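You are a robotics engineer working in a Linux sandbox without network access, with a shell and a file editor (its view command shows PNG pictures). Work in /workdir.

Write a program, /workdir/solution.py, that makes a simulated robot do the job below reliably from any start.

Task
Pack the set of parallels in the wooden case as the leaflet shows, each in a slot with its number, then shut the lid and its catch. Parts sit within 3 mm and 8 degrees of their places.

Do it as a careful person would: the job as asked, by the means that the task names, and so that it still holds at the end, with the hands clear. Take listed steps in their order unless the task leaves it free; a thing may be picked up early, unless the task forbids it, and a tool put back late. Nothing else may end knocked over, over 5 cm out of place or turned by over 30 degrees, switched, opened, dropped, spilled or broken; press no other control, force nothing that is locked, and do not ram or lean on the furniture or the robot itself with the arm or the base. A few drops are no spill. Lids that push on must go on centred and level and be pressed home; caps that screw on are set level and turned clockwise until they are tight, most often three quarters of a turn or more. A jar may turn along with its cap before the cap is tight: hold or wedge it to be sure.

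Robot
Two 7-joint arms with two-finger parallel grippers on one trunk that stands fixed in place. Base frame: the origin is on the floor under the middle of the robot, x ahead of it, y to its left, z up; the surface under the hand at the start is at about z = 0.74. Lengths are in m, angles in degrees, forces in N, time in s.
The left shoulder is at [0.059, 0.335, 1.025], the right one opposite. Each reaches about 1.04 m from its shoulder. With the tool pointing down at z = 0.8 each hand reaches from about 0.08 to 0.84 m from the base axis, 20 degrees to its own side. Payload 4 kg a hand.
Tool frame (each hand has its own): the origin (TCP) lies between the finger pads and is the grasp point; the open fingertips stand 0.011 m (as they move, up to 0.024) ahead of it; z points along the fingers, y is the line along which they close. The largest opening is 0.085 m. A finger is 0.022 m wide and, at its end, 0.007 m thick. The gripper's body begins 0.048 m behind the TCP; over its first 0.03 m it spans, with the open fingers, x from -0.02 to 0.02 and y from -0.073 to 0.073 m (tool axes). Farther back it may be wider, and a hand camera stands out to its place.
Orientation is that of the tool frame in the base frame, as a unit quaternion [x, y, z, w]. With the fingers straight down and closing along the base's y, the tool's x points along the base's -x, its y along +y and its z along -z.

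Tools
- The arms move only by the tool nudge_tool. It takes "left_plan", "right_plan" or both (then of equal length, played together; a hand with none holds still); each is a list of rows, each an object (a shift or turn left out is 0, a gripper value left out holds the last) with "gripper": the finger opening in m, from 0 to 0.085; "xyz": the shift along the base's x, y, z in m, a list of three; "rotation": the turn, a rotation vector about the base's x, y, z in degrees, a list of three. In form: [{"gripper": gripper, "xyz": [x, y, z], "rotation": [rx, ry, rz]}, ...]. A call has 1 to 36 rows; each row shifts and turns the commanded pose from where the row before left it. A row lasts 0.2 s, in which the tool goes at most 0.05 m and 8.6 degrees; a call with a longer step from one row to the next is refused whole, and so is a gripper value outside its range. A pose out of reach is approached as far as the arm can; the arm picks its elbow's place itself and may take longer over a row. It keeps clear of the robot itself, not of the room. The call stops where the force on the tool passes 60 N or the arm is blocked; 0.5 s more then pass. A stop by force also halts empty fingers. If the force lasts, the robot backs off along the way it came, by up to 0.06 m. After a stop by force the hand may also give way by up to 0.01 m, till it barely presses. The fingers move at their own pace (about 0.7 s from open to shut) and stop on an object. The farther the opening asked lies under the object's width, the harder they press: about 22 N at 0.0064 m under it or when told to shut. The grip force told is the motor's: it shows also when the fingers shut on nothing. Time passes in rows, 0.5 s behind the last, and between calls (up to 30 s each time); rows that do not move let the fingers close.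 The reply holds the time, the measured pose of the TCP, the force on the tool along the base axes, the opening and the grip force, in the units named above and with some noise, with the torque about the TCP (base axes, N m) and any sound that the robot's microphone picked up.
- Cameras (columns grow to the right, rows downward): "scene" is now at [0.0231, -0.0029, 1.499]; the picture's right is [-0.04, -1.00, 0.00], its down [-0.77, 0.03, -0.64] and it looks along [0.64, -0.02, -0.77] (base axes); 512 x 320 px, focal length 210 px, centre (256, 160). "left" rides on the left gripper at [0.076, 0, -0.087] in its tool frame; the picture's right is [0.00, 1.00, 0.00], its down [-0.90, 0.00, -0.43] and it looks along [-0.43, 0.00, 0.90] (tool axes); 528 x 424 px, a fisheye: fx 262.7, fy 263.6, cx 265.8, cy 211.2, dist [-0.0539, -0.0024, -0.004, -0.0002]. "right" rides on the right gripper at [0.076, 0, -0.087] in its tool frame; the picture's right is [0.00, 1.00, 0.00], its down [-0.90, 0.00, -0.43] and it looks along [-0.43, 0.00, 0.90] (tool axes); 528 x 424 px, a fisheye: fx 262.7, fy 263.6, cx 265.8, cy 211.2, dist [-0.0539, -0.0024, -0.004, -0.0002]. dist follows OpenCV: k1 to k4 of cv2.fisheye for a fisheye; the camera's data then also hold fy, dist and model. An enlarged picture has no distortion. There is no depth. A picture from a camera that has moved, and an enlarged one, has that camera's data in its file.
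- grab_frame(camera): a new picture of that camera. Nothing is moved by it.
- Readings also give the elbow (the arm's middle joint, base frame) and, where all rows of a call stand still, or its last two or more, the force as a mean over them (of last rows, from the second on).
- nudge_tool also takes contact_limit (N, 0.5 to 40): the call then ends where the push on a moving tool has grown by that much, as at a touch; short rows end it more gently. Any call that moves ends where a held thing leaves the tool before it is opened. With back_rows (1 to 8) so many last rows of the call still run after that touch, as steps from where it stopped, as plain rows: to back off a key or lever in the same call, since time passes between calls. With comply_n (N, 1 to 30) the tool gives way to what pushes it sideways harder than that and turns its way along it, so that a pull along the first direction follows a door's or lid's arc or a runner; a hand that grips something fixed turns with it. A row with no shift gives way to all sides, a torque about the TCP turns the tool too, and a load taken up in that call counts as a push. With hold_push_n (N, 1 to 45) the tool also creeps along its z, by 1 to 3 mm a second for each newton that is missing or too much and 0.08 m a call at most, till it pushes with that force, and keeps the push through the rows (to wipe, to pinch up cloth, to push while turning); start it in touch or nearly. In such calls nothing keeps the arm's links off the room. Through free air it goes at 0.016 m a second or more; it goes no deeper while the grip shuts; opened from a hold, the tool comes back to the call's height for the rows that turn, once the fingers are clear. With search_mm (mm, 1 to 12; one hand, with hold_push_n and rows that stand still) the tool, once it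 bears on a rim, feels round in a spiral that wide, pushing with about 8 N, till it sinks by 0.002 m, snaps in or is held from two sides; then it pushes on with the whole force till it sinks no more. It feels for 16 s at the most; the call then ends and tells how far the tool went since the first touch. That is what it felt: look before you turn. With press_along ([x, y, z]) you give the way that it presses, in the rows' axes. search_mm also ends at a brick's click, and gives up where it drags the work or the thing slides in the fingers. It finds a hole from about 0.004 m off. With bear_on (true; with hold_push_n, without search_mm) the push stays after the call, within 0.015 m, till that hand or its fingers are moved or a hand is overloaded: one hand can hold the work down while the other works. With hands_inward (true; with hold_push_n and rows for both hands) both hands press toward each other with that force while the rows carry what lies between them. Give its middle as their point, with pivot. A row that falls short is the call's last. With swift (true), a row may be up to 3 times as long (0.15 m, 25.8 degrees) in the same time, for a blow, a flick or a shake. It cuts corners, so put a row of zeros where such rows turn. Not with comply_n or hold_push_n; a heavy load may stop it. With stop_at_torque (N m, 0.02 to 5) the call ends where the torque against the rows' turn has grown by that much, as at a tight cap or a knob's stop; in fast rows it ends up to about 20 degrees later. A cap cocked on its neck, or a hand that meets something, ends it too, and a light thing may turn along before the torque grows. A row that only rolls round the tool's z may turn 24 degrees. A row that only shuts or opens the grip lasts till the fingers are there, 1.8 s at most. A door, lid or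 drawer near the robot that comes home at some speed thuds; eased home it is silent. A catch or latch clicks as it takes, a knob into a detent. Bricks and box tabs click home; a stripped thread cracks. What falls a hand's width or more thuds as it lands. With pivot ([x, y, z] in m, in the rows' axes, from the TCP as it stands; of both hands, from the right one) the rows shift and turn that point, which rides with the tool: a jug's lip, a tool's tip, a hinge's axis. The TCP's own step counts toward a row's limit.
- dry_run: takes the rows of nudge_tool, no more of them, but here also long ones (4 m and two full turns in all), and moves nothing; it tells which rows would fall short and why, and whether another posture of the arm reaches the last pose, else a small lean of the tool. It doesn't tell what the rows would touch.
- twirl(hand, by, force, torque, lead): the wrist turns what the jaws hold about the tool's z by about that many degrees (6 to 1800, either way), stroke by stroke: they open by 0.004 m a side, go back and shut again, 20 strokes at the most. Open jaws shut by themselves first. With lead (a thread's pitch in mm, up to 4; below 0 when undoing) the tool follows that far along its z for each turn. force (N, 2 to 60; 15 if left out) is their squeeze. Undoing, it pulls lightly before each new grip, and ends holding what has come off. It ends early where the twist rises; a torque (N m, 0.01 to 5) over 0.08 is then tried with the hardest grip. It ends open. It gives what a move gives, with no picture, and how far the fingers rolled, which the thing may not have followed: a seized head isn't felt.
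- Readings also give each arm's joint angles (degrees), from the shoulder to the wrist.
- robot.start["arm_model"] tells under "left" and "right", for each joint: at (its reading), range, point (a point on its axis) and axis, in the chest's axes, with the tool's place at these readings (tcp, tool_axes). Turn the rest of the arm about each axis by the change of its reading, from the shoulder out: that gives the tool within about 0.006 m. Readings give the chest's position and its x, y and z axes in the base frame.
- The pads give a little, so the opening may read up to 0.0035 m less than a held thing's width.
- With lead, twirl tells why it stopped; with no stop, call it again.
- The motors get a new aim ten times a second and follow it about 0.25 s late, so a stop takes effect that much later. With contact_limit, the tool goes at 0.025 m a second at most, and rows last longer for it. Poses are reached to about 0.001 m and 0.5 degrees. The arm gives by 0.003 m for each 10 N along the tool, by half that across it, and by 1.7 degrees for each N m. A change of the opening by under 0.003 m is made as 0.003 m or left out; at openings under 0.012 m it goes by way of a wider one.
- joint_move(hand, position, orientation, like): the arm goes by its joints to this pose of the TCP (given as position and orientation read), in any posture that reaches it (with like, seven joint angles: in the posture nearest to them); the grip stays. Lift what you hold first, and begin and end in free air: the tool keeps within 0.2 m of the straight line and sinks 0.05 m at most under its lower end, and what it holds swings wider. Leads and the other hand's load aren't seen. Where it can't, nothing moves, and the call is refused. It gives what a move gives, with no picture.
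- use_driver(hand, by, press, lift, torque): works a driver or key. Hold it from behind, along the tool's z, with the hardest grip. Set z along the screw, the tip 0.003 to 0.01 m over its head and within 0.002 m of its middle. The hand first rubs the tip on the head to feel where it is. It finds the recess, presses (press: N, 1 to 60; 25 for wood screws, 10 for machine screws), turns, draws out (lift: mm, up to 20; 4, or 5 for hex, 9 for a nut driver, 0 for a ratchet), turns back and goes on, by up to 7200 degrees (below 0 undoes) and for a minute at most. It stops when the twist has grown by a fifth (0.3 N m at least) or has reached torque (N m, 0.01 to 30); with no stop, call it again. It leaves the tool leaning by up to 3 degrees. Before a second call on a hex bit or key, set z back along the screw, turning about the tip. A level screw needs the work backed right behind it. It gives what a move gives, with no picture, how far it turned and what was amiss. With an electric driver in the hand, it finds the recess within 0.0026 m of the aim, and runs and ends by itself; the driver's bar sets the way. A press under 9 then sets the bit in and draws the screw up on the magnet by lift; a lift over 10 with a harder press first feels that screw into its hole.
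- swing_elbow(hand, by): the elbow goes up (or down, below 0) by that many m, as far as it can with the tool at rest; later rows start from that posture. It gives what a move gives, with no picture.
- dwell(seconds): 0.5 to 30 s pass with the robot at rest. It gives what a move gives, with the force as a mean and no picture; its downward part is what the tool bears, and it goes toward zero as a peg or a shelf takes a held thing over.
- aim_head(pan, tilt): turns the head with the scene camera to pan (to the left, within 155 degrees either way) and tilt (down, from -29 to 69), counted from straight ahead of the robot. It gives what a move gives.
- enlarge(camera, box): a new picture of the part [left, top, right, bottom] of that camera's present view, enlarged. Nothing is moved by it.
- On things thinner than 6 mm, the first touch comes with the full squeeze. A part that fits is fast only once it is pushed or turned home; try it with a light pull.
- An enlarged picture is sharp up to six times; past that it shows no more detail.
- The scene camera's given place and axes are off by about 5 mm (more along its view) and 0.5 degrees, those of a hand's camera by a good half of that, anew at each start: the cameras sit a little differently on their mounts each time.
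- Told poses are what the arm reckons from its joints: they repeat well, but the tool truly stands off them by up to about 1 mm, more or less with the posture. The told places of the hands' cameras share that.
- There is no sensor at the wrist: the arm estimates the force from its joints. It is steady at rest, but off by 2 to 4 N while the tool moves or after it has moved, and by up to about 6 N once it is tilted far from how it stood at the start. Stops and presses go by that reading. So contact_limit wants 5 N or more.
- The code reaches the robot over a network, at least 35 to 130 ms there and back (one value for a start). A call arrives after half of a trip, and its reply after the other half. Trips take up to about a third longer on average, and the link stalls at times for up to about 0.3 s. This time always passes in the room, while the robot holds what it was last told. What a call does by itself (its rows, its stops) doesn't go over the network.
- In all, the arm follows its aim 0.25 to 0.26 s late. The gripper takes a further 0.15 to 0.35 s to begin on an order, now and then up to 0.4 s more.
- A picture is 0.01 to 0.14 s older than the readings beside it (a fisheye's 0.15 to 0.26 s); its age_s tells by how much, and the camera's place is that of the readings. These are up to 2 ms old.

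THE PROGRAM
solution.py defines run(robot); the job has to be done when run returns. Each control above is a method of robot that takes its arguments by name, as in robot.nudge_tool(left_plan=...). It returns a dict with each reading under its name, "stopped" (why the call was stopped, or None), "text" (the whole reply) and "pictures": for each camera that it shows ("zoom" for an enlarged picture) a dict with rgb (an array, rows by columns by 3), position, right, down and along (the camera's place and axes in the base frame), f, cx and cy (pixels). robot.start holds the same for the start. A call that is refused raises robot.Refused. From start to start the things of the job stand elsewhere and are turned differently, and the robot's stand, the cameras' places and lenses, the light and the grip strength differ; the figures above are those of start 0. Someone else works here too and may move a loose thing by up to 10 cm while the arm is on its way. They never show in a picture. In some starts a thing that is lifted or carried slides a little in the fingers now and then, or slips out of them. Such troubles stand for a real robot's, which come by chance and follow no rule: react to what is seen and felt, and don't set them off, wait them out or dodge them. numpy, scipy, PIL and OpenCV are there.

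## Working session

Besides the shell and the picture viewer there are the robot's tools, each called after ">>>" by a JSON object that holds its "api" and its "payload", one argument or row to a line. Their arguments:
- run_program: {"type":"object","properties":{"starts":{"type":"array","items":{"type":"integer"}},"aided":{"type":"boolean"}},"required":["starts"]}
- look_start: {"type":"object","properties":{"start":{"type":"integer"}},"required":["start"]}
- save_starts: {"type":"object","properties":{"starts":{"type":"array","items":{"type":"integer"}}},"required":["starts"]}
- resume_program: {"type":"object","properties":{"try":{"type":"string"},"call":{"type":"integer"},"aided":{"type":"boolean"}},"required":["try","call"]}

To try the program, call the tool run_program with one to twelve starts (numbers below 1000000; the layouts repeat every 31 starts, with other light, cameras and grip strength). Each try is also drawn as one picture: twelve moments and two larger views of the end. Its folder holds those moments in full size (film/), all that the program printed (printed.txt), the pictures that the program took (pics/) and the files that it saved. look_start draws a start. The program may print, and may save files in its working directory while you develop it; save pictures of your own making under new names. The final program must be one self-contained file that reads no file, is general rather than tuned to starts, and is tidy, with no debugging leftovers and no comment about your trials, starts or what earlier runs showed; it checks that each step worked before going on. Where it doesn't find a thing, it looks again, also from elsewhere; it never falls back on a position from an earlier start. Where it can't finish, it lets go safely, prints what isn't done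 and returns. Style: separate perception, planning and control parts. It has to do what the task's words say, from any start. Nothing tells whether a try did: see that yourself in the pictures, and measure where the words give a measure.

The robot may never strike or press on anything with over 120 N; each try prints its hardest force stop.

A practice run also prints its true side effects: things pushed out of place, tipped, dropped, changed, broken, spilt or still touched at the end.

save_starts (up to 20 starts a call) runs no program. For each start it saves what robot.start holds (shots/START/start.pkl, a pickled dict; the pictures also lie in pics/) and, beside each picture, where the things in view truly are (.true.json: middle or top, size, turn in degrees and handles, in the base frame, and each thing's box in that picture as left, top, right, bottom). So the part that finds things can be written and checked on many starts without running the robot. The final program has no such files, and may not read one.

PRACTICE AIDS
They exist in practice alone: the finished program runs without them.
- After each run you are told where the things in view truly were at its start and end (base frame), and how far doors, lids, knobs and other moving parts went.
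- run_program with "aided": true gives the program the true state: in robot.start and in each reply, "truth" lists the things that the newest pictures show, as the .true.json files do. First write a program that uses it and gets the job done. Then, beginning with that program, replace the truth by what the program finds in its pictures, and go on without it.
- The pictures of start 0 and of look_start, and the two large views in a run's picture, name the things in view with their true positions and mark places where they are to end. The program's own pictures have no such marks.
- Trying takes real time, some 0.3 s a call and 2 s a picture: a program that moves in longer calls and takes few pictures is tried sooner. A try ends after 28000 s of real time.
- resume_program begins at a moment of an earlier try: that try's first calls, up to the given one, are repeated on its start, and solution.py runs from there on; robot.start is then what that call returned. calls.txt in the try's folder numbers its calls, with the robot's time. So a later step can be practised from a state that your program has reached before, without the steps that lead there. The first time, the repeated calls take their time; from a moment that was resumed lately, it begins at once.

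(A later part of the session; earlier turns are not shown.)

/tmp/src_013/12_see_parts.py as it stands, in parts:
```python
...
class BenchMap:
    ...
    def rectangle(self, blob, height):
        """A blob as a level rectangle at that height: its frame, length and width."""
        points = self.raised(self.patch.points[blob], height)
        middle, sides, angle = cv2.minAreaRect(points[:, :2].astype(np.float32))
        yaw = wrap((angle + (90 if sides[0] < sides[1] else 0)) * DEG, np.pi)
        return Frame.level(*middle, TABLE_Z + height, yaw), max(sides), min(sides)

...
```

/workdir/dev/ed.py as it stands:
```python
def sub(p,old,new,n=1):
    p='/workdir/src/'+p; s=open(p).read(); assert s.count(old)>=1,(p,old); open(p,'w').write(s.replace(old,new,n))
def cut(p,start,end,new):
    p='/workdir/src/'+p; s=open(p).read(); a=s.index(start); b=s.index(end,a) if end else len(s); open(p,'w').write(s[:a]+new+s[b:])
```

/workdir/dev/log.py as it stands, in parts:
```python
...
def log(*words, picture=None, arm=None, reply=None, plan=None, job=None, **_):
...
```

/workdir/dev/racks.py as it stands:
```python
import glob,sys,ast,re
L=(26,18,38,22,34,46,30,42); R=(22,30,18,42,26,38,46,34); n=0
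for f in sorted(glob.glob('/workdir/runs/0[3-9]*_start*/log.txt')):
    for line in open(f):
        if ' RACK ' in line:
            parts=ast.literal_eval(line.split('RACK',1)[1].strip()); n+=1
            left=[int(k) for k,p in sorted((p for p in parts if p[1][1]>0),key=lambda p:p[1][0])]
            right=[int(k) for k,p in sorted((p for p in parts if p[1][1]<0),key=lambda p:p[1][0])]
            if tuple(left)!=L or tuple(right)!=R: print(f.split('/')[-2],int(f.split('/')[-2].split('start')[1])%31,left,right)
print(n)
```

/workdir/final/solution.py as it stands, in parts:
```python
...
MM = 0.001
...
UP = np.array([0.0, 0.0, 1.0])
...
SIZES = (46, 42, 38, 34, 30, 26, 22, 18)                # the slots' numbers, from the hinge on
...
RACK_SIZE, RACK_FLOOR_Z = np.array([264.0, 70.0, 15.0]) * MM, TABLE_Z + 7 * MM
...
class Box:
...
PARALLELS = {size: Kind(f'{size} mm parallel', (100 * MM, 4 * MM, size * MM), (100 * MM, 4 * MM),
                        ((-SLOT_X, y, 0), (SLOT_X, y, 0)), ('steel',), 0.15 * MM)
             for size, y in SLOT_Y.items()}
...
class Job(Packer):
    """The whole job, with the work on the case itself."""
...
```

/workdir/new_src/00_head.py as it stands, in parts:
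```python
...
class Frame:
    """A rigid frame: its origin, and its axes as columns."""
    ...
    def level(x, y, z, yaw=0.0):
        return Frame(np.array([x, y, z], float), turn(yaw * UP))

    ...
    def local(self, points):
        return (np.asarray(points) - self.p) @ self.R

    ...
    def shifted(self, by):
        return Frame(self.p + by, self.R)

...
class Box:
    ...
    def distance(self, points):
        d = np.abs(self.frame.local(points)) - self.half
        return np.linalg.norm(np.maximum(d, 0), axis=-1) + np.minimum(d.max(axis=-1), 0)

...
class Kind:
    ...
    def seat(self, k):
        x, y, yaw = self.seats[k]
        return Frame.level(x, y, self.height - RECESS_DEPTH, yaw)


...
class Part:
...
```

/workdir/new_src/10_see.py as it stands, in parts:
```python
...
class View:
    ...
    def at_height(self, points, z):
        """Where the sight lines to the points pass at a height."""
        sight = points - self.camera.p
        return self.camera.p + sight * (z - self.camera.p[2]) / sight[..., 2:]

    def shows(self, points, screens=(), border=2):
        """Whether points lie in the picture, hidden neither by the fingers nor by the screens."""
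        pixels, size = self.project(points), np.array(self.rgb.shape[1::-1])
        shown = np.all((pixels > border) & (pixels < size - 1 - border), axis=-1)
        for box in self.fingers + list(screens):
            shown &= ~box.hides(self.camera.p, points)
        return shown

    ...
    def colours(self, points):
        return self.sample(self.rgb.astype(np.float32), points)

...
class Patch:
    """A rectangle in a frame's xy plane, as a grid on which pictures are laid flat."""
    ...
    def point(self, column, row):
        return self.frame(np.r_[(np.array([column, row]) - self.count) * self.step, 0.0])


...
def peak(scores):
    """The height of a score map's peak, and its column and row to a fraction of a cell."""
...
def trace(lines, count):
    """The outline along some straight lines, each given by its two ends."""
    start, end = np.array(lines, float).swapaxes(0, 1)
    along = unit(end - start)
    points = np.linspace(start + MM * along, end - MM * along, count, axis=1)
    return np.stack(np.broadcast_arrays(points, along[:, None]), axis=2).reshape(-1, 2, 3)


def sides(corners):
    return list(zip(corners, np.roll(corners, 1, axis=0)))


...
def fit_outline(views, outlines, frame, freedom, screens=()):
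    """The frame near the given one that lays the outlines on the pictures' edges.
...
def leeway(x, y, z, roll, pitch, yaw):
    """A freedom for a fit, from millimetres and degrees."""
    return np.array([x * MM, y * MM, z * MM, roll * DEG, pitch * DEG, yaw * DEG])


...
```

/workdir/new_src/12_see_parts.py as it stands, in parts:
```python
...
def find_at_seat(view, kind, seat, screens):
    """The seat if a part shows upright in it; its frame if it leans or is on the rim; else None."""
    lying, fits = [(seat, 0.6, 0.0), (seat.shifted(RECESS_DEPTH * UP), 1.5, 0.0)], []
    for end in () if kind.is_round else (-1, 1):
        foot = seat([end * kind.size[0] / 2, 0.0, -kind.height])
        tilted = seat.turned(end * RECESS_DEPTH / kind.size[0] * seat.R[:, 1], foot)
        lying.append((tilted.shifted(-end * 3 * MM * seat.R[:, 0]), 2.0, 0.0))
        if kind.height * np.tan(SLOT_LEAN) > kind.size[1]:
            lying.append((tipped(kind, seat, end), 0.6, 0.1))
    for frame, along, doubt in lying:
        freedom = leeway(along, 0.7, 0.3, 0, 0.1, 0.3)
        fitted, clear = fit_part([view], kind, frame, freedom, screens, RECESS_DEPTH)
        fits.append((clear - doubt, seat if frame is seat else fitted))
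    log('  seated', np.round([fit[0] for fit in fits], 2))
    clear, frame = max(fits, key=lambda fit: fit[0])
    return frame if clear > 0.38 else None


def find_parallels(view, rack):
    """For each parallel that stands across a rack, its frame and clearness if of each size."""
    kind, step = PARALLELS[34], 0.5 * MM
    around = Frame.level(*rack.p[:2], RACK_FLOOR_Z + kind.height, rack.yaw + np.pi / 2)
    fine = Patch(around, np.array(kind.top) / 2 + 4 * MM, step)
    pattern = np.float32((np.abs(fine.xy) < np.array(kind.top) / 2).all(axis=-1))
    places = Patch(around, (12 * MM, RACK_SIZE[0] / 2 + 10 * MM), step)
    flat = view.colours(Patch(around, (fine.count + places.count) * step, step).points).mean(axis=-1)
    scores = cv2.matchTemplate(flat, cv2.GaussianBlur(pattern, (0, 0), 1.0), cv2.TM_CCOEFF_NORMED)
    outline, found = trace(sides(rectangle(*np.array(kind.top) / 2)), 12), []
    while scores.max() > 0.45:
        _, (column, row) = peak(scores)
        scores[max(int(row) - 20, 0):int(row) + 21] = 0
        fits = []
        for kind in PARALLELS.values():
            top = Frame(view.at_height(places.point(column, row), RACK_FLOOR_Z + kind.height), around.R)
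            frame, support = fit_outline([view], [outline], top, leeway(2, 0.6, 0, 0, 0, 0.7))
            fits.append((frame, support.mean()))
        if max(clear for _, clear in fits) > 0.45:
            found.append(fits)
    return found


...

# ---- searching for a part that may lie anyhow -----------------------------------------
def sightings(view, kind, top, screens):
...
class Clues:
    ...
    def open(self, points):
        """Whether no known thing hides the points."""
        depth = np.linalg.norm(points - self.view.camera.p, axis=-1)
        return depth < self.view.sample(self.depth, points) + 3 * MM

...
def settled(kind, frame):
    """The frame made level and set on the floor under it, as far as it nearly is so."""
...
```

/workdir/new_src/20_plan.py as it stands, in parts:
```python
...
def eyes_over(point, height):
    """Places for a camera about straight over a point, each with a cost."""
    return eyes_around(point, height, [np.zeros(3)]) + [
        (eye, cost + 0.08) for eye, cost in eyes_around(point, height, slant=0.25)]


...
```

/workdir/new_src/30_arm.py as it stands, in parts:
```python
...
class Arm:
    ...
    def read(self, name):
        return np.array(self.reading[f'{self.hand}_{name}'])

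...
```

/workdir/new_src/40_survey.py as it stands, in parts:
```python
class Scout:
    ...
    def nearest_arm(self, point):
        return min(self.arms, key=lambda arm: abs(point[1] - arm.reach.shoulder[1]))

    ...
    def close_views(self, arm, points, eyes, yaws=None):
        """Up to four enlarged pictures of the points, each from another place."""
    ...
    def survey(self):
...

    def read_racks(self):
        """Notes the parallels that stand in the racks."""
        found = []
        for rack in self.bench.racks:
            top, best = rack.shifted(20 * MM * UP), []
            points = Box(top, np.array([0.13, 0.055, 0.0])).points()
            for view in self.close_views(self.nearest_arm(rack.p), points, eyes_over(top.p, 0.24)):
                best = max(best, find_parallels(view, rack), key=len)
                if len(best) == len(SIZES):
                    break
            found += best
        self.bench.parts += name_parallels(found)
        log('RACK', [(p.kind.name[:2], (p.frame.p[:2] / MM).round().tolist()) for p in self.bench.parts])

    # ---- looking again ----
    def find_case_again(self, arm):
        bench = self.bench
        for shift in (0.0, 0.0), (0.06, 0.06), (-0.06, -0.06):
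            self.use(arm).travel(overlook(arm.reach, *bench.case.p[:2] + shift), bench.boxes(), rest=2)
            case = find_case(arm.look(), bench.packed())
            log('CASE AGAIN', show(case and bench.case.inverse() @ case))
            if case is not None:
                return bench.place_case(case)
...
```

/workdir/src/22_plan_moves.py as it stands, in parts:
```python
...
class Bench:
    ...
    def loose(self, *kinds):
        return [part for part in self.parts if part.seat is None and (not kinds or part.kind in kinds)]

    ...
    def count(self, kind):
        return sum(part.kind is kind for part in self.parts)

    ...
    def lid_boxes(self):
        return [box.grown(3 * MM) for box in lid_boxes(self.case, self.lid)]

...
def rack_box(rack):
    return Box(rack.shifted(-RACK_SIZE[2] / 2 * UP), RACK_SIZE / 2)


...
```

View /workdir/pics/a.png

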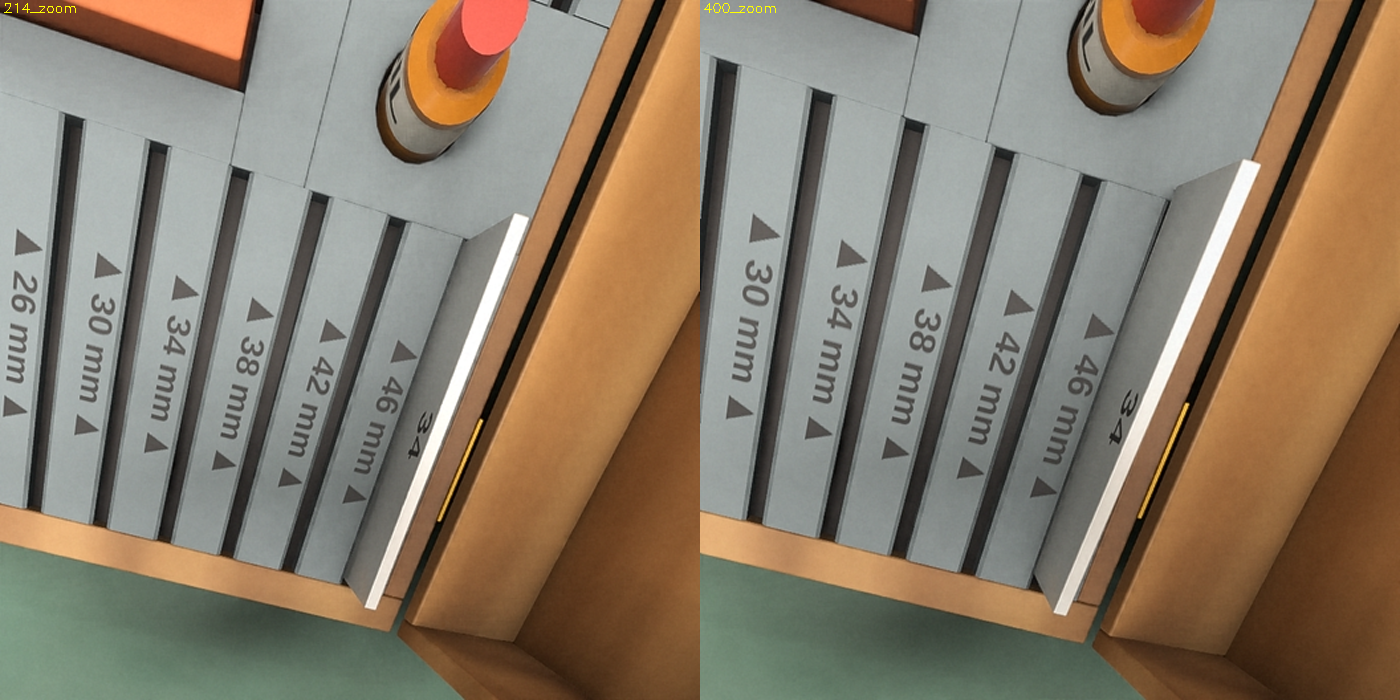

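```bash
cd /workdir && rm -rf old_src_042 && cp -r src old_src_042 && cat > /tmp/e1.py <<'E'
exec(open('/workdir/dev/ed.py').read())
cut('12_see_parts.py','def find_parallels(view, rack):','# ---- searching for a part that may lie anyhow','''def fit_top(views, top, freedom, screens):
    """The frame of a parallel's top face near the given one, and how clearly it shows there."""
    outline = trace(sides(rectangle(*np.array(PARALLELS[34].top) / 2)), 12)
    frame, support = fit_outline(views, [outline] * len(views), top, freedom, screens)
    return frame, support.mean()


def lower_in_seat(view, kind, seat, screens):
    """The part in a parallel's seat if it shows to be of a lower size; else None."""
    parts = [Part(other, seat.shifted((other.height - kind.height) * UP), astray=True)
             for other in PARALLELS.values() if other.height <= kind.height]
    clear = [fit_top([view], part.frame, leeway(0.5, 1.8, 0.2, 0, 0.05, 0.2), screens)[1] for part in parts]
    log('  sizes', np.round(clear, 2))
    return parts[np.argmax(clear)] if max(clear) > max(clear[0], 0.6) else None


def tops_across(view, rack):
    """Frames on the sight lines to the bright bars that a picture shows across a rack."""
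    kind, step = PARALLELS[34], 0.5 * MM
    around = Frame.level(*rack.p[:2], RACK_FLOOR_Z + kind.height, rack.yaw + np.pi / 2)
    fine = Patch(around, np.array(kind.top) / 2 + 4 * MM, step)
    pattern = np.float32((np.abs(fine.xy) < np.array(kind.top) / 2).all(axis=-1))
    places = Patch(around, (12 * MM, RACK_SIZE[0] / 2 + 10 * MM), step)
    flat = view.colours(Patch(around, (fine.count + places.count) * step, step).points).mean(axis=-1)
    scores = cv2.matchTemplate(flat, cv2.GaussianBlur(pattern, (0, 0), 1.0), cv2.TM_CCOEFF_NORMED)
    while scores.max() > 0.45:
        _, (column, row) = peak(scores)
        scores[max(int(row) - 20, 0):int(row) + 21] = 0
        yield Frame(places.point(column, row), around.R)


def find_parallels(views, rack, bench):
    """For each new parallel that stands across a rack, its frame and clearness if of each kind."""
    screens, found = bench.lid_boxes(), []
    taken = [part.frame.p for part in bench.loose(*PARALLELS.values())]
    for view, bar in ((view, bar) for view in views for bar in tops_across(view, rack)):
        seeing = [other for other in views if other.shows(bar.p, screens)]
        if seeing and all(np.abs(bar.local(place)[:2] * [0.3, 1]).max() > 14 * MM for place in taken):
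            tops = {kind: Frame(view.at_height(bar.p, RACK_FLOOR_Z + kind.height), bar.R)
                    for kind in PARALLELS.values()}
            fits = {kind: fit_top(seeing, top, leeway(4, 0.6, 0.3, 0, 0, 0.7), screens)
                    for kind, top in tops.items()}
            frame, clear = max(fits.values(), key=lambda fit: fit[1])
            log('  bar', len(seeing), (frame.p / MM).round(), np.round([fit[1] for fit in fits.values()], 2))
            if clear > 0.45:
                found.append(fits)
                taken.append(frame.p)
    return found


def name_parallels(found, bench):
    """The parts that best explain such fits, of those that the bench lacks."""
    kinds = [kind for kind in PARALLELS.values() for _ in range(len(kind.seats) - bench.count(kind))]
    clear = np.reshape([[fits[kind][1] for kind in kinds] for fits in found], (len(found), len(kinds)))
    return [Part(kinds[k], settled(kinds[k], found[row][kinds[k]][0]))
            for row, k in zip(*linear_sum_assignment(clear, maximize=True)) if clear[row, k] > 0.45]


''')
sub('12_see_parts.py',"return frame if clear > 0.38 else None","return frame if clear > (0.5 if frame is seat and kind in PARALLELS.values() else 0.38) else None")
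cut('40_survey.py','    def read_racks(self):','    # ---- looking again ----','''    def read_racks(self):
        """Notes the parallels that stand in the racks, each rack being seen from at least two places."""
        bench, found = self.bench, []
        for rack in bench.racks:
            top, views, fits = rack.shifted(20 * MM * UP), [], []
            points = Box(top, np.array([0.13, 0.055, 0.0])).points()
            known = sum(rack_box(rack).distance(part.frame.p) < 0.04 for part in bench.loose())
            for view in self.close_views(self.nearest_arm(rack.p), points, eyes_over(top.p, 0.24)):
                views.append(view)
                if len(views) > 1 and known + len(fits := find_parallels(views, rack, bench)) >= len(SIZES):
                    break
            found += find_parallels(views, rack, bench) if len(views) == 1 else fits
        bench.parts += name_parallels(found, bench)
        log('RACK', [(p.kind.name[:2], (p.frame.p[:2] / MM).round().tolist()) for p in self.bench.parts])

''')
E
python3 /tmp/e1.py; cat dev/ed.py; python3 --version; cat > /tmp/survey_only.py <<'E'

def run(robot):
    job = Job(robot)
    log(job=job)
    job.search = lambda *a, **k: None
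    job.survey()
E
dev/build.sh dev/log.py /tmp/survey_only.py
```

```text
def sub(p,old,new,n=1):
    p='/workdir/src/'+p; s=open(p).read(); assert s.count(old)>=1,(p,old); open(p,'w').write(s.replace(old,new,n))
def cut(p,start,end,new):
    p='/workdir/src/'+p; s=open(p).read(); a=s.index(start); b=s.index(end,a) if end else len(s); open(p,'w').write(s[:a]+new+s[b:])
Python 3.13.15
2853 solution.py
ATTR? arm shape 1216
```

>>> {"api": "run_program", "payload": {
  "starts": [321,11,42,73,104,317,5,7,13,19,24,28],
  "aided": true
}}

```text
start 321: the program ran to its end; ended at 78 s after 27 calls; force stops 0; side effects: none; picture: runs/044_start321/film.png
truly, at the start (base frame, m): wooden case middle [0.616, 0.033, 0.754], turned 170.0 degrees; steel parallel middle [0.486, 0.345, 0.76], turned -90.0 degrees; steel parallel middle [0.518, 0.345, 0.756], turned -90.0 degrees; steel parallel middle [0.55, 0.345, 0.766], turned -90.0 degrees; steel parallel middle [0.582, 0.345, 0.758], turned -90.0 degrees; steel parallel middle [0.614, 0.345, 0.764], turned -90.0 degrees; steel parallel middle [0.646, 0.345, 0.77], turned -90.0 degrees; steel parallel middle [0.678, 0.345, 0.762], turned -90.0 degrees; steel parallel middle [0.71, 0.345, 0.768], turned -90.0 degrees; steel parallel middle [0.486, -0.195, 0.758], turned -90.0 degrees; steel parallel middle [0.518, -0.195, 0.762], turned -90.0 degrees; steel parallel middle [0.55, -0.195, 0.756], turned -90.0 degrees; steel parallel middle [0.582, -0.195, 0.768], turned -90.0 degrees; steel parallel middle [0.614, -0.195, 0.76], turned -90.0 degrees; steel parallel middle [0.646, -0.195, 0.766], turned -90.0 degrees; steel parallel middle [0.678, -0.195, 0.77], turned -90.0 degrees
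truly, at the end (base frame, m): wooden case middle [0.616, 0.033, 0.754], turned 170.0 degrees; steel parallel middle [0.486, 0.345, 0.76], turned -90.0 degrees; steel parallel middle [0.518, 0.345, 0.756], turned -90.0 degrees; steel parallel middle [0.55, 0.345, 0.766], turned -90.0 degrees; steel parallel middle [0.582, 0.345, 0.758], turned -90.0 degrees; steel parallel middle [0.614, 0.345, 0.764], turned -90.0 degrees; steel parallel middle [0.646, 0.345, 0.77], turned -90.0 degrees; steel parallel middle [0.678, 0.345, 0.762], turned -90.0 degrees; steel parallel middle [0.71, 0.345, 0.768], turned -90.0 degrees; steel parallel middle [0.486, -0.195, 0.758], turned -90.0 degrees; steel parallel middle [0.518, -0.195, 0.762], turned -90.0 degrees; steel parallel middle [0.55, -0.195, 0.756], turned -90.0 degrees; steel parallel middle [0.582, -0.195, 0.768], turned -90.0 degrees; steel parallel middle [0.614, -0.195, 0.76], turned -90.0 degrees; steel parallel middle [0.646, -0.195, 0.766], turned -90.0 degrees; steel parallel middle [0.678, -0.195, 0.77], turned -90.0 degrees

start 11: the program ran to its end; ended at 78 s after 28 calls; force stops 0; side effects: none; picture: runs/044_start11/film.png
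truly, at the start (base frame, m): wooden case middle [0.616, 0.033, 0.754], turned 170.0 degrees; steel parallel middle [0.486, 0.345, 0.76], turned -90.0 degrees; steel parallel middle [0.518, 0.345, 0.756], turned -90.0 degrees; steel parallel middle [0.55, 0.345, 0.766], turned -90.0 degrees; steel parallel middle [0.582, 0.345, 0.758], turned -90.0 degrees; steel parallel middle [0.614, 0.345, 0.764], turned -90.0 degrees; steel parallel middle [0.646, 0.345, 0.77], turned -90.0 degrees; steel parallel middle [0.678, 0.345, 0.762], turned -90.0 degrees; steel parallel middle [0.71, 0.345, 0.768], turned -90.0 degrees; steel parallel middle [0.486, -0.195, 0.758], turned -90.0 degrees; steel parallel middle [0.518, -0.195, 0.762], turned -90.0 degrees; steel parallel middle [0.55, -0.195, 0.756], turned -90.0 degrees; steel parallel middle [0.582, -0.195, 0.768], turned -90.0 degrees; steel parallel middle [0.614, -0.195, 0.76], turned -90.0 degrees; steel parallel middle [0.646, -0.195, 0.766], turned -90.0 degrees; steel parallel middle [0.678, -0.195, 0.77], turned -90.0 degrees
truly, at the end (base frame, m): wooden case middle [0.616, 0.033, 0.754], turned 170.0 degrees; steel parallel middle [0.486, 0.345, 0.76], turned -90.0 degrees; steel parallel middle [0.518, 0.345, 0.756], turned -90.0 degrees; steel parallel middle [0.55, 0.345, 0.766], turned -90.0 degrees; steel parallel middle [0.582, 0.345, 0.758], turned -90.0 degrees; steel parallel middle [0.614, 0.345, 0.764], turned -90.0 degrees; steel parallel middle [0.646, 0.345, 0.77], turned -90.0 degrees; steel parallel middle [0.678, 0.345, 0.762], turned -90.0 degrees; steel parallel middle [0.71, 0.345, 0.768], turned -90.0 degrees; steel parallel middle [0.486, -0.195, 0.758], turned -90.0 degrees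; steel parallel middle [0.518, -0.195, 0.762], turned -90.0 degrees; steel parallel middle [0.55, -0.195, 0.756], turned -90.0 degrees; steel parallel middle [0.582, -0.195, 0.768], turned -90.0 degrees; steel parallel middle [0.614, -0.195, 0.76], turned -90.0 degrees; steel parallel middle [0.646, -0.195, 0.766], turned -90.0 degrees; steel parallel middle [0.678, -0.195, 0.77], turned -90.0 degrees

start 42: the program ran to its end; ended at 82 s after 28 calls; force stops 0; side effects: none; picture: runs/044_start42/film.png
truly, at the start (base frame, m): wooden case middle [0.616, 0.033, 0.754], turned 170.0 degrees; steel parallel middle [0.486, 0.345, 0.76], turned -90.0 degrees; steel parallel middle [0.518, 0.345, 0.756], turned -90.0 degrees; steel parallel middle [0.55, 0.345, 0.766], turned -90.0 degrees; steel parallel middle [0.582, 0.345, 0.758], turned -90.0 degrees; steel parallel middle [0.614, 0.345, 0.764], turned -90.0 degrees; steel parallel middle [0.646, 0.345, 0.77], turned -90.0 degrees; steel parallel middle [0.678, 0.345, 0.762], turned -90.0 degrees; steel parallel middle [0.71, 0.345, 0.768], turned -90.0 degrees; steel parallel middle [0.486, -0.195, 0.758], turned -90.0 degrees; steel parallel middle [0.518, -0.195, 0.762], turned -90.0 degrees; steel parallel middle [0.55, -0.195, 0.756], turned -90.0 degrees; steel parallel middle [0.582, -0.195, 0.768], turned -90.0 degrees; steel parallel middle [0.614, -0.195, 0.76], turned -90.0 degrees; steel parallel middle [0.646, -0.195, 0.766], turned -90.0 degrees; steel parallel middle [0.678, -0.195, 0.77], turned -90.0 degrees
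truly, at the end (base frame, m): wooden case middle [0.616, 0.033, 0.754], turned 170.0 degrees; steel parallel middle [0.486, 0.345, 0.76], turned -90.0 degrees; steel parallel middle [0.518, 0.345, 0.756], turned -90.0 degrees; steel parallel middle [0.55, 0.345, 0.766], turned -90.0 degrees; steel parallel middle [0.582, 0.345, 0.758], turned -90.0 degrees; steel parallel middle [0.614, 0.345, 0.764], turned -90.0 degrees; steel parallel middle [0.646, 0.345, 0.77], turned -90.0 degrees; steel parallel middle [0.678, 0.345, 0.762], turned -90.0 degrees; steel parallel middle [0.71, 0.345, 0.768], turned -90.0 degrees; steel parallel middle [0.486, -0.195, 0.758], turned -90.0 degrees; steel parallel middle [0.518, -0.195, 0.762], turned -90.0 degrees; steel parallel middle [0.55, -0.195, 0.756], turned -90.0 degrees; steel parallel middle [0.582, -0.195, 0.768], turned -90.0 degrees; steel parallel middle [0.614, -0.195, 0.76], turned -90.0 degrees; steel parallel middle [0.646, -0.195, 0.766], turned -90.0 degrees; steel parallel middle [0.678, -0.195, 0.77], turned -90.0 degrees

start 73: the program ran to its end; ended at 85 s after 29 calls; force stops 0; side effects: none; picture: runs/044_start73/film.png
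truly, at the start (base frame, m): wooden case middle [0.616, 0.033, 0.754], turned 170.0 degrees; steel parallel middle [0.486, 0.345, 0.76], turned -90.0 degrees; steel parallel middle [0.518, 0.345, 0.756], turned -90.0 degrees; steel parallel middle [0.55, 0.345, 0.766], turned -90.0 degrees; steel parallel middle [0.582, 0.345, 0.758], turned -90.0 degrees; steel parallel middle [0.614, 0.345, 0.764], turned -90.0 degrees; steel parallel middle [0.646, 0.345, 0.77], turned -90.0 degrees; steel parallel middle [0.678, 0.345, 0.762], turned -90.0 degrees; steel parallel middle [0.71, 0.345, 0.768], turned -90.0 degrees; steel parallel middle [0.486, -0.195, 0.758], turned -90.0 degrees; steel parallel middle [0.518, -0.195, 0.762], turned -90.0 degrees; steel parallel middle [0.55, -0.195, 0.756], turned -90.0 degrees; steel parallel middle [0.582, -0.195, 0.768], turned -90.0 degrees; steel parallel middle [0.614, -0.195, 0.76], turned -90.0 degrees; steel parallel middle [0.646, -0.195, 0.766], turned -90.0 degrees; steel parallel middle [0.678, -0.195, 0.77], turned -90.0 degrees
truly, at the end (base frame, m): wooden case middle [0.616, 0.033, 0.754], turned 170.0 degrees; steel parallel middle [0.486, 0.345, 0.76], turned -90.0 degrees; steel parallel middle [0.518, 0.345, 0.756], turned -90.0 degrees; steel parallel middle [0.55, 0.345, 0.766], turned -90.0 degrees; steel parallel middle [0.582, 0.345, 0.758], turned -90.0 degrees; steel parallel middle [0.614, 0.345, 0.764], turned -90.0 degrees; steel parallel middle [0.646, 0.345, 0.77], turned -90.0 degrees; steel parallel middle [0.678, 0.345, 0.762], turned -90.0 degrees; steel parallel middle [0.71, 0.345, 0.768], turned -90.0 degrees; steel parallel middle [0.486, -0.195, 0.758], turned -90.0 degrees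; steel parallel middle [0.518, -0.195, 0.762], turned -90.0 degrees; steel parallel middle [0.55, -0.195, 0.756], turned -90.0 degrees; steel parallel middle [0.582, -0.195, 0.768], turned -90.0 degrees; steel parallel middle [0.614, -0.195, 0.76], turned -90.0 degrees; steel parallel middle [0.646, -0.195, 0.766], turned -90.0 degrees; steel parallel middle [0.678, -0.195, 0.77], turned -90.0 degrees

start 104: the program ran to its end; ended at 78 s after 28 calls; force stops 0; side effects: none; picture: runs/044_start104/film.png
truly, at the start (base frame, m): wooden case middle [0.616, 0.033, 0.754], turned 170.0 degrees; steel parallel middle [0.486, 0.345, 0.76], turned -90.0 degrees; steel parallel middle [0.518, 0.345, 0.756], turned -90.0 degrees; steel parallel middle [0.55, 0.345, 0.766], turned -90.0 degrees; steel parallel middle [0.582, 0.345, 0.758], turned -90.0 degrees; steel parallel middle [0.614, 0.345, 0.764], turned -90.0 degrees; steel parallel middle [0.646, 0.345, 0.77], turned -90.0 degrees; steel parallel middle [0.678, 0.345, 0.762], turned -90.0 degrees; steel parallel middle [0.71, 0.345, 0.768], turned -90.0 degrees; steel parallel middle [0.486, -0.195, 0.758], turned -90.0 degrees; steel parallel middle [0.518, -0.195, 0.762], turned -90.0 degrees; steel parallel middle [0.55, -0.195, 0.756], turned -90.0 degrees; steel parallel middle [0.582, -0.195, 0.768], turned -90.0 degrees; steel parallel middle [0.614, -0.195, 0.76], turned -90.0 degrees; steel parallel middle [0.646, -0.195, 0.766], turned -90.0 degrees; steel parallel middle [0.678, -0.195, 0.77], turned -90.0 degrees
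truly, at the end (base frame, m): wooden case middle [0.616, 0.033, 0.754], turned 170.0 degrees; steel parallel middle [0.486, 0.345, 0.76], turned -90.0 degrees; steel parallel middle [0.518, 0.345, 0.756], turned -90.0 degrees; steel parallel middle [0.55, 0.345, 0.766], turned -90.0 degrees; steel parallel middle [0.582, 0.345, 0.758], turned -90.0 degrees; steel parallel middle [0.614, 0.345, 0.764], turned -90.0 degrees; steel parallel middle [0.646, 0.345, 0.77], turned -90.0 degrees; steel parallel middle [0.678, 0.345, 0.762], turned -90.0 degrees; steel parallel middle [0.71, 0.345, 0.768], turned -90.0 degrees; steel parallel middle [0.486, -0.195, 0.758], turned -90.0 degrees; steel parallel middle [0.518, -0.195, 0.762], turned -90.0 degrees; steel parallel middle [0.55, -0.195, 0.756], turned -90.0 degrees; steel parallel middle [0.582, -0.195, 0.768], turned -90.0 degrees; steel parallel middle [0.614, -0.195, 0.76], turned -90.0 degrees; steel parallel middle [0.646, -0.195, 0.766], turned -90.0 degrees; steel parallel middle [0.678, -0.195, 0.77], turned -90.0 degrees

start 317: the program ran to its end; ended at 67 s after 27 calls; force stops 0; side effects: none; picture: runs/044_start317/film.png
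truly, at the start (base frame, m): wooden case middle [0.62, 0.006, 0.754], turned -12.0 degrees; steel parallel middle [0.486, 0.295, 0.76], turned -90.0 degrees; steel parallel middle [0.518, 0.295, 0.756], turned -90.0 degrees; steel parallel middle [0.55, 0.295, 0.766], turned -90.0 degrees; steel parallel middle [0.582, 0.295, 0.758], turned -90.0 degrees; steel parallel middle [0.614, 0.295, 0.764], turned -90.0 degrees; steel parallel middle [0.646, 0.295, 0.77], turned -90.0 degrees; steel parallel middle [0.678, 0.295, 0.762], turned -90.0 degrees; steel parallel middle [0.71, 0.295, 0.768], turned -90.0 degrees; steel parallel middle [0.486, -0.245, 0.758], turned -90.0 degrees; steel parallel middle [0.518, -0.245, 0.762], turned -90.0 degrees; steel parallel middle [0.55, -0.245, 0.756], turned -90.0 degrees; steel parallel middle [0.582, -0.245, 0.768], turned -90.0 degrees; steel parallel middle [0.614, -0.245, 0.76], turned -90.0 degrees; steel parallel middle [0.646, -0.245, 0.766], turned -90.0 degrees; steel parallel middle [0.678, -0.245, 0.77], turned -90.0 degrees
truly, at the end (base frame, m): wooden case middle [0.62, 0.006, 0.754], turned -12.0 degrees; steel parallel middle [0.486, 0.295, 0.76], turned -90.0 degrees; steel parallel middle [0.518, 0.295, 0.756], turned -90.0 degrees; steel parallel middle [0.55, 0.295, 0.766], turned -90.0 degrees; steel parallel middle [0.582, 0.295, 0.758], turned -90.0 degrees; steel parallel middle [0.614, 0.295, 0.764], turned -90.0 degrees; steel parallel middle [0.646, 0.295, 0.77], turned -90.0 degrees; steel parallel middle [0.678, 0.295, 0.762], turned -90.0 degrees; steel parallel middle [0.71, 0.295, 0.768], turned -90.0 degrees; steel parallel middle [0.486, -0.245, 0.758], turned -90.0 degrees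; steel parallel middle [0.518, -0.245, 0.762], turned -90.0 degrees; steel parallel middle [0.55, -0.245, 0.756], turned -90.0 degrees; steel parallel middle [0.582, -0.245, 0.768], turned -90.0 degrees; steel parallel middle [0.614, -0.245, 0.76], turned -90.0 degrees; steel parallel middle [0.646, -0.245, 0.766], turned -90.0 degrees; steel parallel middle [0.678, -0.245, 0.77], turned -90.0 degrees

start 5: the program ran to its end; ended at 78 s after 28 calls; force stops 0; side effects: none; picture: runs/044_start5/film.png
truly, at the start (base frame, m): wooden case middle [0.692, 0.086, 0.754], turned 178.0 degrees; steel parallel middle [0.536, 0.345, 0.76], turned -90.0 degrees; steel parallel middle [0.568, 0.345, 0.756], turned -90.0 degrees; steel parallel middle [0.6, 0.345, 0.766], turned -90.0 degrees; steel parallel middle [0.632, 0.345, 0.758], turned -90.0 degrees; steel parallel middle [0.664, 0.345, 0.764], turned -90.0 degrees; steel parallel middle [0.696, 0.345, 0.77], turned -90.0 degrees; steel parallel middle [0.728, 0.345, 0.762], turned -90.0 degrees; steel parallel middle [0.76, 0.345, 0.768], turned -90.0 degrees; steel parallel middle [0.536, -0.195, 0.758], turned -90.0 degrees; steel parallel middle [0.568, -0.195, 0.762], turned -90.0 degrees; steel parallel middle [0.6, -0.195, 0.756], turned -90.0 degrees; steel parallel middle [0.632, -0.195, 0.768], turned -90.0 degrees; steel parallel middle [0.664, -0.195, 0.76], turned -90.0 degrees; steel parallel middle [0.696, -0.195, 0.766], turned -90.0 degrees; steel parallel middle [0.728, -0.195, 0.77], turned -90.0 degrees
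truly, at the end (base frame, m): wooden case middle [0.692, 0.086, 0.754], turned 178.0 degrees; steel parallel middle [0.536, 0.345, 0.76], turned -90.0 degrees; steel parallel middle [0.568, 0.345, 0.756], turned -90.0 degrees; steel parallel middle [0.6, 0.345, 0.766], turned -90.0 degrees; steel parallel middle [0.632, 0.345, 0.758], turned -90.0 degrees; steel parallel middle [0.664, 0.345, 0.764], turned -90.0 degrees; steel parallel middle [0.696, 0.345, 0.77], turned -90.0 degrees; steel parallel middle [0.728, 0.345, 0.762], turned -90.0 degrees; steel parallel middle [0.76, 0.345, 0.768], turned -90.0 degrees; steel parallel middle [0.536, -0.195, 0.758], turned -90.0 degrees; steel parallel middle [0.568, -0.195, 0.762], turned -90.0 degrees; steel parallel middle [0.6, -0.195, 0.756], turned -90.0 degrees; steel parallel middle [0.632, -0.195, 0.768], turned -90.0 degrees; steel parallel middle [0.664, -0.195, 0.76], turned -90.0 degrees; steel parallel middle [0.696, -0.195, 0.766], turned -90.0 degrees; steel parallel middle [0.728, -0.195, 0.77], turned -90.0 degrees

start 7: the program ran to its end; ended at 69 s after 27 calls; force stops 0; side effects: none; picture: runs/044_start7/film.png
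truly, at the start (base frame, m): wooden case middle [0.62, 0.006, 0.754], turned -12.0 degrees; steel parallel middle [0.486, 0.295, 0.76], turned -90.0 degrees; steel parallel middle [0.518, 0.295, 0.756], turned -90.0 degrees; steel parallel middle [0.55, 0.295, 0.766], turned -90.0 degrees; steel parallel middle [0.582, 0.295, 0.758], turned -90.0 degrees; steel parallel middle [0.614, 0.295, 0.764], turned -90.0 degrees; steel parallel middle [0.646, 0.295, 0.77], turned -90.0 degrees; steel parallel middle [0.678, 0.295, 0.762], turned -90.0 degrees; steel parallel middle [0.71, 0.295, 0.768], turned -90.0 degrees; steel parallel middle [0.486, -0.245, 0.758], turned -90.0 degrees; steel parallel middle [0.518, -0.245, 0.762], turned -90.0 degrees; steel parallel middle [0.55, -0.245, 0.756], turned -90.0 degrees; steel parallel middle [0.582, -0.245, 0.768], turned -90.0 degrees; steel parallel middle [0.614, -0.245, 0.76], turned -90.0 degrees; steel parallel middle [0.646, -0.245, 0.766], turned -90.0 degrees; steel parallel middle [0.678, -0.245, 0.77], turned -90.0 degrees
truly, at the end (base frame, m): wooden case middle [0.62, 0.006, 0.754], turned -12.0 degrees; steel parallel middle [0.486, 0.295, 0.76], turned -90.0 degrees; steel parallel middle [0.518, 0.295, 0.756], turned -90.0 degrees; steel parallel middle [0.55, 0.295, 0.766], turned -90.0 degrees; steel parallel middle [0.582, 0.295, 0.758], turned -90.0 degrees; steel parallel middle [0.614, 0.295, 0.764], turned -90.0 degrees; steel parallel middle [0.646, 0.295, 0.77], turned -90.0 degrees; steel parallel middle [0.678, 0.295, 0.762], turned -90.0 degrees; steel parallel middle [0.71, 0.295, 0.768], turned -90.0 degrees; steel parallel middle [0.486, -0.245, 0.758], turned -90.0 degrees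; steel parallel middle [0.518, -0.245, 0.762], turned -90.0 degrees; steel parallel middle [0.55, -0.245, 0.756], turned -90.0 degrees; steel parallel middle [0.582, -0.245, 0.768], turned -90.0 degrees; steel parallel middle [0.614, -0.245, 0.76], turned -90.0 degrees; steel parallel middle [0.646, -0.245, 0.766], turned -90.0 degrees; steel parallel middle [0.678, -0.245, 0.77], turned -90.0 degrees

start 13: the program ran to its end; ended at 76 s after 28 calls; force stops 0; side effects: none; picture: runs/044_start13/film.png
truly, at the start (base frame, m): wooden case middle [0.664, 0.036, 0.754], turned 176.0 degrees; steel parallel middle [0.486, 0.295, 0.76], turned -90.0 degrees; steel parallel middle [0.518, 0.295, 0.756], turned -90.0 degrees; steel parallel middle [0.55, 0.295, 0.766], turned -90.0 degrees; steel parallel middle [0.582, 0.295, 0.758], turned -90.0 degrees; steel parallel middle [0.614, 0.295, 0.764], turned -90.0 degrees; steel parallel middle [0.646, 0.295, 0.77], turned -90.0 degrees; steel parallel middle [0.678, 0.295, 0.762], turned -90.0 degrees; steel parallel middle [0.71, 0.295, 0.768], turned -90.0 degrees; steel parallel middle [0.486, -0.245, 0.758], turned -90.0 degrees; steel parallel middle [0.518, -0.245, 0.762], turned -90.0 degrees; steel parallel middle [0.55, -0.245, 0.756], turned -90.0 degrees; steel parallel middle [0.582, -0.245, 0.768], turned -90.0 degrees; steel parallel middle [0.614, -0.245, 0.76], turned -90.0 degrees; steel parallel middle [0.646, -0.245, 0.766], turned -90.0 degrees; steel parallel middle [0.678, -0.245, 0.77], turned -90.0 degrees
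truly, at the end (base frame, m): wooden case middle [0.664, 0.036, 0.754], turned 176.0 degrees; steel parallel middle [0.486, 0.295, 0.76], turned -90.0 degrees; steel parallel middle [0.518, 0.295, 0.756], turned -90.0 degrees; steel parallel middle [0.55, 0.295, 0.766], turned -90.0 degrees; steel parallel middle [0.582, 0.295, 0.758], turned -90.0 degrees; steel parallel middle [0.614, 0.295, 0.764], turned -90.0 degrees; steel parallel middle [0.646, 0.295, 0.77], turned -90.0 degrees; steel parallel middle [0.678, 0.295, 0.762], turned -90.0 degrees; steel parallel middle [0.71, 0.295, 0.768], turned -90.0 degrees; steel parallel middle [0.486, -0.245, 0.758], turned -90.0 degrees; steel parallel middle [0.518, -0.245, 0.762], turned -90.0 degrees; steel parallel middle [0.55, -0.245, 0.756], turned -90.0 degrees; steel parallel middle [0.582, -0.245, 0.768], turned -90.0 degrees; steel parallel middle [0.614, -0.245, 0.76], turned -90.0 degrees; steel parallel middle [0.646, -0.245, 0.766], turned -90.0 degrees; steel parallel middle [0.678, -0.245, 0.77], turned -90.0 degrees

start 19: the program ran to its end; ended at 76 s after 28 calls; force stops 0; side effects: none; picture: runs/044_start19/film.png
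truly, at the start (base frame, m): wooden case middle [0.774, -0.021, 0.754], turned 102.0 degrees; steel parallel middle [0.486, 0.245, 0.76], turned -90.0 degrees; steel parallel middle [0.518, 0.245, 0.756], turned -90.0 degrees; steel parallel middle [0.55, 0.245, 0.766], turned -90.0 degrees; steel parallel middle [0.582, 0.245, 0.758], turned -90.0 degrees; steel parallel middle [0.614, 0.245, 0.764], turned -90.0 degrees; steel parallel middle [0.646, 0.245, 0.77], turned -90.0 degrees; steel parallel middle [0.678, 0.245, 0.762], turned -90.0 degrees; steel parallel middle [0.71, 0.245, 0.768], turned -90.0 degrees; steel parallel middle [0.486, -0.295, 0.758], turned -90.0 degrees; steel parallel middle [0.518, -0.295, 0.762], turned -90.0 degrees; steel parallel middle [0.55, -0.295, 0.756], turned -90.0 degrees; steel parallel middle [0.582, -0.295, 0.768], turned -90.0 degrees; steel parallel middle [0.614, -0.295, 0.76], turned -90.0 degrees; steel parallel middle [0.646, -0.295, 0.766], turned -90.0 degrees; steel parallel middle [0.678, -0.295, 0.77], turned -90.0 degrees
truly, at the end (base frame, m): wooden case middle [0.774, -0.021, 0.754], turned 102.0 degrees; steel parallel middle [0.486, 0.245, 0.76], turned -90.0 degrees; steel parallel middle [0.518, 0.245, 0.756], turned -90.0 degrees; steel parallel middle [0.55, 0.245, 0.766], turned -90.0 degrees; steel parallel middle [0.582, 0.245, 0.758], turned -90.0 degrees; steel parallel middle [0.614, 0.245, 0.764], turned -90.0 degrees; steel parallel middle [0.646, 0.245, 0.77], turned -90.0 degrees; steel parallel middle [0.678, 0.245, 0.762], turned -90.0 degrees; steel parallel middle [0.71, 0.245, 0.768], turned -90.0 degrees; steel parallel middle [0.486, -0.295, 0.758], turned -90.0 degrees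; steel parallel middle [0.518, -0.295, 0.762], turned -90.0 degrees; steel parallel middle [0.55, -0.295, 0.756], turned -90.0 degrees; steel parallel middle [0.582, -0.295, 0.768], turned -90.0 degrees; steel parallel middle [0.614, -0.295, 0.76], turned -90.0 degrees; steel parallel middle [0.646, -0.295, 0.766], turned -90.0 degrees; steel parallel middle [0.678, -0.295, 0.77], turned -90.0 degrees

start 24: the program ran to its end; ended at 73 s after 28 calls; force stops 0; side effects: none; picture: runs/044_start24/film.png
truly, at the start (base frame, m): wooden case middle [0.692, -0.035, 0.754], turned -22.0 degrees; steel parallel middle [0.536, 0.245, 0.76], turned -90.0 degrees; steel parallel middle [0.568, 0.245, 0.756], turned -90.0 degrees; steel parallel middle [0.6, 0.245, 0.766], turned -90.0 degrees; steel parallel middle [0.632, 0.245, 0.758], turned -90.0 degrees; steel parallel middle [0.664, 0.245, 0.764], turned -90.0 degrees; steel parallel middle [0.696, 0.245, 0.77], turned -90.0 degrees; steel parallel middle [0.728, 0.245, 0.762], turned -90.0 degrees; steel parallel middle [0.76, 0.245, 0.768], turned -90.0 degrees; steel parallel middle [0.536, -0.295, 0.758], turned -90.0 degrees; steel parallel middle [0.568, -0.295, 0.762], turned -90.0 degrees; steel parallel middle [0.6, -0.295, 0.756], turned -90.0 degrees; steel parallel middle [0.632, -0.295, 0.768], turned -90.0 degrees; steel parallel middle [0.664, -0.295, 0.76], turned -90.0 degrees; steel parallel middle [0.696, -0.295, 0.766], turned -90.0 degrees; steel parallel middle [0.728, -0.295, 0.77], turned -90.0 degrees
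truly, at the end (base frame, m): wooden case middle [0.692, -0.035, 0.754], turned -22.0 degrees; steel parallel middle [0.536, 0.245, 0.76], turned -90.0 degrees; steel parallel middle [0.568, 0.245, 0.756], turned -90.0 degrees; steel parallel middle [0.696, 0.245, 0.77], turned -90.0 degrees; steel parallel middle [0.728, 0.245, 0.762], turned -90.0 degrees; steel parallel middle [0.76, 0.245, 0.768], turned -90.0 degrees; steel parallel middle [0.536, -0.295, 0.758], turned -90.0 degrees; steel parallel middle [0.568, -0.295, 0.762], turned -90.0 degrees; steel parallel middle [0.6, -0.295, 0.756], turned -90.0 degrees; steel parallel middle [0.632, -0.295, 0.768], turned -90.0 degrees; steel parallel middle [0.664, -0.295, 0.76], turned -90.0 degrees; steel parallel middle [0.696, -0.295, 0.766], turned -90.0 degrees; steel parallel middle [0.728, -0.295, 0.77], turned -90.0 degrees; steel parallel middle [0.76, -0.295, 0.764], turned -90.0 degrees; deburring stone middle [0.5, -0.388, 0.75], turned 101.0 degrees; light module middle [0.563, -0.55, 0.761], turned -90.0 degrees

start 28: the program ran to its end; ended at 70 s after 28 calls; force stops 0; side effects: none; picture: runs/044_start28/film.png
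truly, at the start (base frame, m): wooden case middle [0.577, -0.047, 0.754], turned -8.0 degrees; steel parallel middle [0.486, 0.195, 0.76], turned -90.0 degrees; steel parallel middle [0.518, 0.195, 0.756], turned -90.0 degrees; steel parallel middle [0.55, 0.195, 0.766], turned -90.0 degrees; steel parallel middle [0.582, 0.195, 0.758], turned -90.0 degrees; steel parallel middle [0.614, 0.195, 0.764], turned -90.0 degrees; steel parallel middle [0.646, 0.195, 0.77], turned -90.0 degrees; steel parallel middle [0.678, 0.195, 0.762], turned -90.0 degrees; steel parallel middle [0.71, 0.195, 0.768], turned -90.0 degrees; steel parallel middle [0.486, -0.345, 0.758], turned -90.0 degrees; steel parallel middle [0.518, -0.345, 0.762], turned -90.0 degrees; steel parallel middle [0.55, -0.345, 0.756], turned -90.0 degrees; steel parallel middle [0.582, -0.345, 0.768], turned -90.0 degrees; steel parallel middle [0.614, -0.345, 0.76], turned -90.0 degrees; steel parallel middle [0.646, -0.345, 0.766], turned -90.0 degrees; steel parallel middle [0.678, -0.345, 0.77], turned -90.0 degrees
truly, at the end (base frame, m): wooden case middle [0.577, -0.047, 0.754], turned -8.0 degrees; steel parallel middle [0.486, 0.195, 0.76], turned -90.0 degrees; steel parallel middle [0.518, 0.195, 0.756], turned -90.0 degrees; steel parallel middle [0.55, 0.195, 0.766], turned -90.0 degrees; steel parallel middle [0.582, 0.195, 0.758], turned -90.0 degrees; steel parallel middle [0.614, 0.195, 0.764], turned -90.0 degrees; steel parallel middle [0.646, 0.195, 0.77], turned -90.0 degrees; steel parallel middle [0.678, 0.195, 0.762], turned -90.0 degrees; steel parallel middle [0.71, 0.195, 0.768], turned -90.0 degrees; steel parallel middle [0.486, -0.345, 0.758], turned -90.0 degrees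; steel parallel middle [0.518, -0.345, 0.762], turned -90.0 degrees; steel parallel middle [0.55, -0.345, 0.756], turned -90.0 degrees; steel parallel middle [0.582, -0.345, 0.768], turned -90.0 degrees; steel parallel middle [0.614, -0.345, 0.76], turned -90.0 degrees; steel parallel middle [0.646, -0.345, 0.766], turned -90.0 degrees; steel parallel middle [0.678, -0.345, 0.77], turned -90.0 degrees
```

```bash
cd /workdir && python3 dev/racks.py; cat > dev/bars.py <<'E'
import glob,re,sys,numpy as np
v=[]
for f in sorted(g for p in sys.argv[1:] for g in glob.glob(f'/workdir/runs/{p}_start*/log.txt')):
    n=0
    for line in open(f):
        m=re.match(r'\s*[\d.]+ v(\d+)\s+bar (\d) \[(.*)\] \[(.*)\]',line)
        if m:
            s=np.array(m.group(4).split(),float); o=np.sort(s); n+=1
            v.append((round(o[-1]-o[-2],2),o[-1],f.split('/')[-2],m.group(1),m.group(2),m.group(3),s))
    if n!=16: print(f,n)
v.sort(key=lambda x:x[0]); print(len(v),np.percentile([x[0] for x in v],[1,5,50]),np.percentile([x[1] for x in v],[1,5,50]))
for x in v[:10]: print(*x)
E
python3 dev/bars.py 044; grep "bar" runs/044_start321/log.txt | head -8
```

```text
042_start321 11 [26, 18, 38, 22, 34, 46, 30, 42] [22, 30, 18, 42, 26, 38, 34, 46]
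100
192 [0.02 0.03 0.05] [0.59   0.6255 0.71  ]
0.01 0.59 044_start11 011 2  710. -195.  781. [0.43 0.51 0.58 0.59 0.56 0.47 0.43 0.43]
0.02 0.59 044_start104 011 2  709. -196.  781. [0.46 0.52 0.57 0.59 0.54 0.44 0.43 0.42]
0.02 0.68 044_start13 009 2 551. 296. 785. [0.52 0.58 0.68 0.66 0.54 0.52 0.48 0.43]
0.02 0.66 044_start13 009 2 487. 296. 773. [0.4  0.41 0.46 0.51 0.56 0.66 0.64 0.54]
0.02 0.68 044_start13 009 2 583. 295. 769. [0.37 0.39 0.42 0.47 0.53 0.6  0.68 0.66]
0.02 0.73 044_start42 011 2 708. 344. 789. [0.65 0.73 0.71 0.57 0.51 0.45 0.43 0.4 ]
0.02 0.6 044_start73 011 2  708. -195.  781. [0.43 0.51 0.58 0.6  0.56 0.47 0.44 0.44]
0.03 0.68 044_start104 009 2 645. 345. 793. [0.68 0.65 0.51 0.45 0.41 0.38 0.38 0.38]
0.03 0.73 044_start11 009 2 645. 344. 793. [0.73 0.7  0.54 0.49 0.45 0.42 0.42 0.42]
0.03 0.73 044_start11 011 2  646. -195.  785. [0.49 0.65 0.73 0.7  0.54 0.5  0.47 0.46]
  59.2 v009   bar 2 [ 519. -195.  777.] [0.42 0.43 0.46 0.65 0.74 0.71 0.53 0.48]
  59.2 v009   bar 2 [ 582. -195.  789.] [0.65 0.76 0.72 0.55 0.49 0.47 0.47 0.46]
  59.2 v009   bar 2 [ 614. -195.  773.] [0.39 0.4  0.44 0.52 0.68 0.77 0.71 0.57]
  59.2 v009   bar 2 [ 550. -195.  765.] [0.31 0.36 0.42 0.43 0.43 0.51 0.68 0.75]
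  59.2 v009   bar 2 [ 646. -194.  785.] [0.47 0.65 0.73 0.69 0.55 0.51 0.48 0.47]
  59.2 v009   bar 2 [ 487. -195.  769.] [0.37 0.42 0.42 0.42 0.45 0.63 0.71 0.65]
  59.2 v009   bar 2 [ 678. -194.  793.] [0.72 0.68 0.53 0.5  0.47 0.45 0.41 0.38]
  59.2 v009   bar 2 [ 710. -194.  781.] [0.43 0.52 0.56 0.59 0.55 0.45 0.43 0.42]
```

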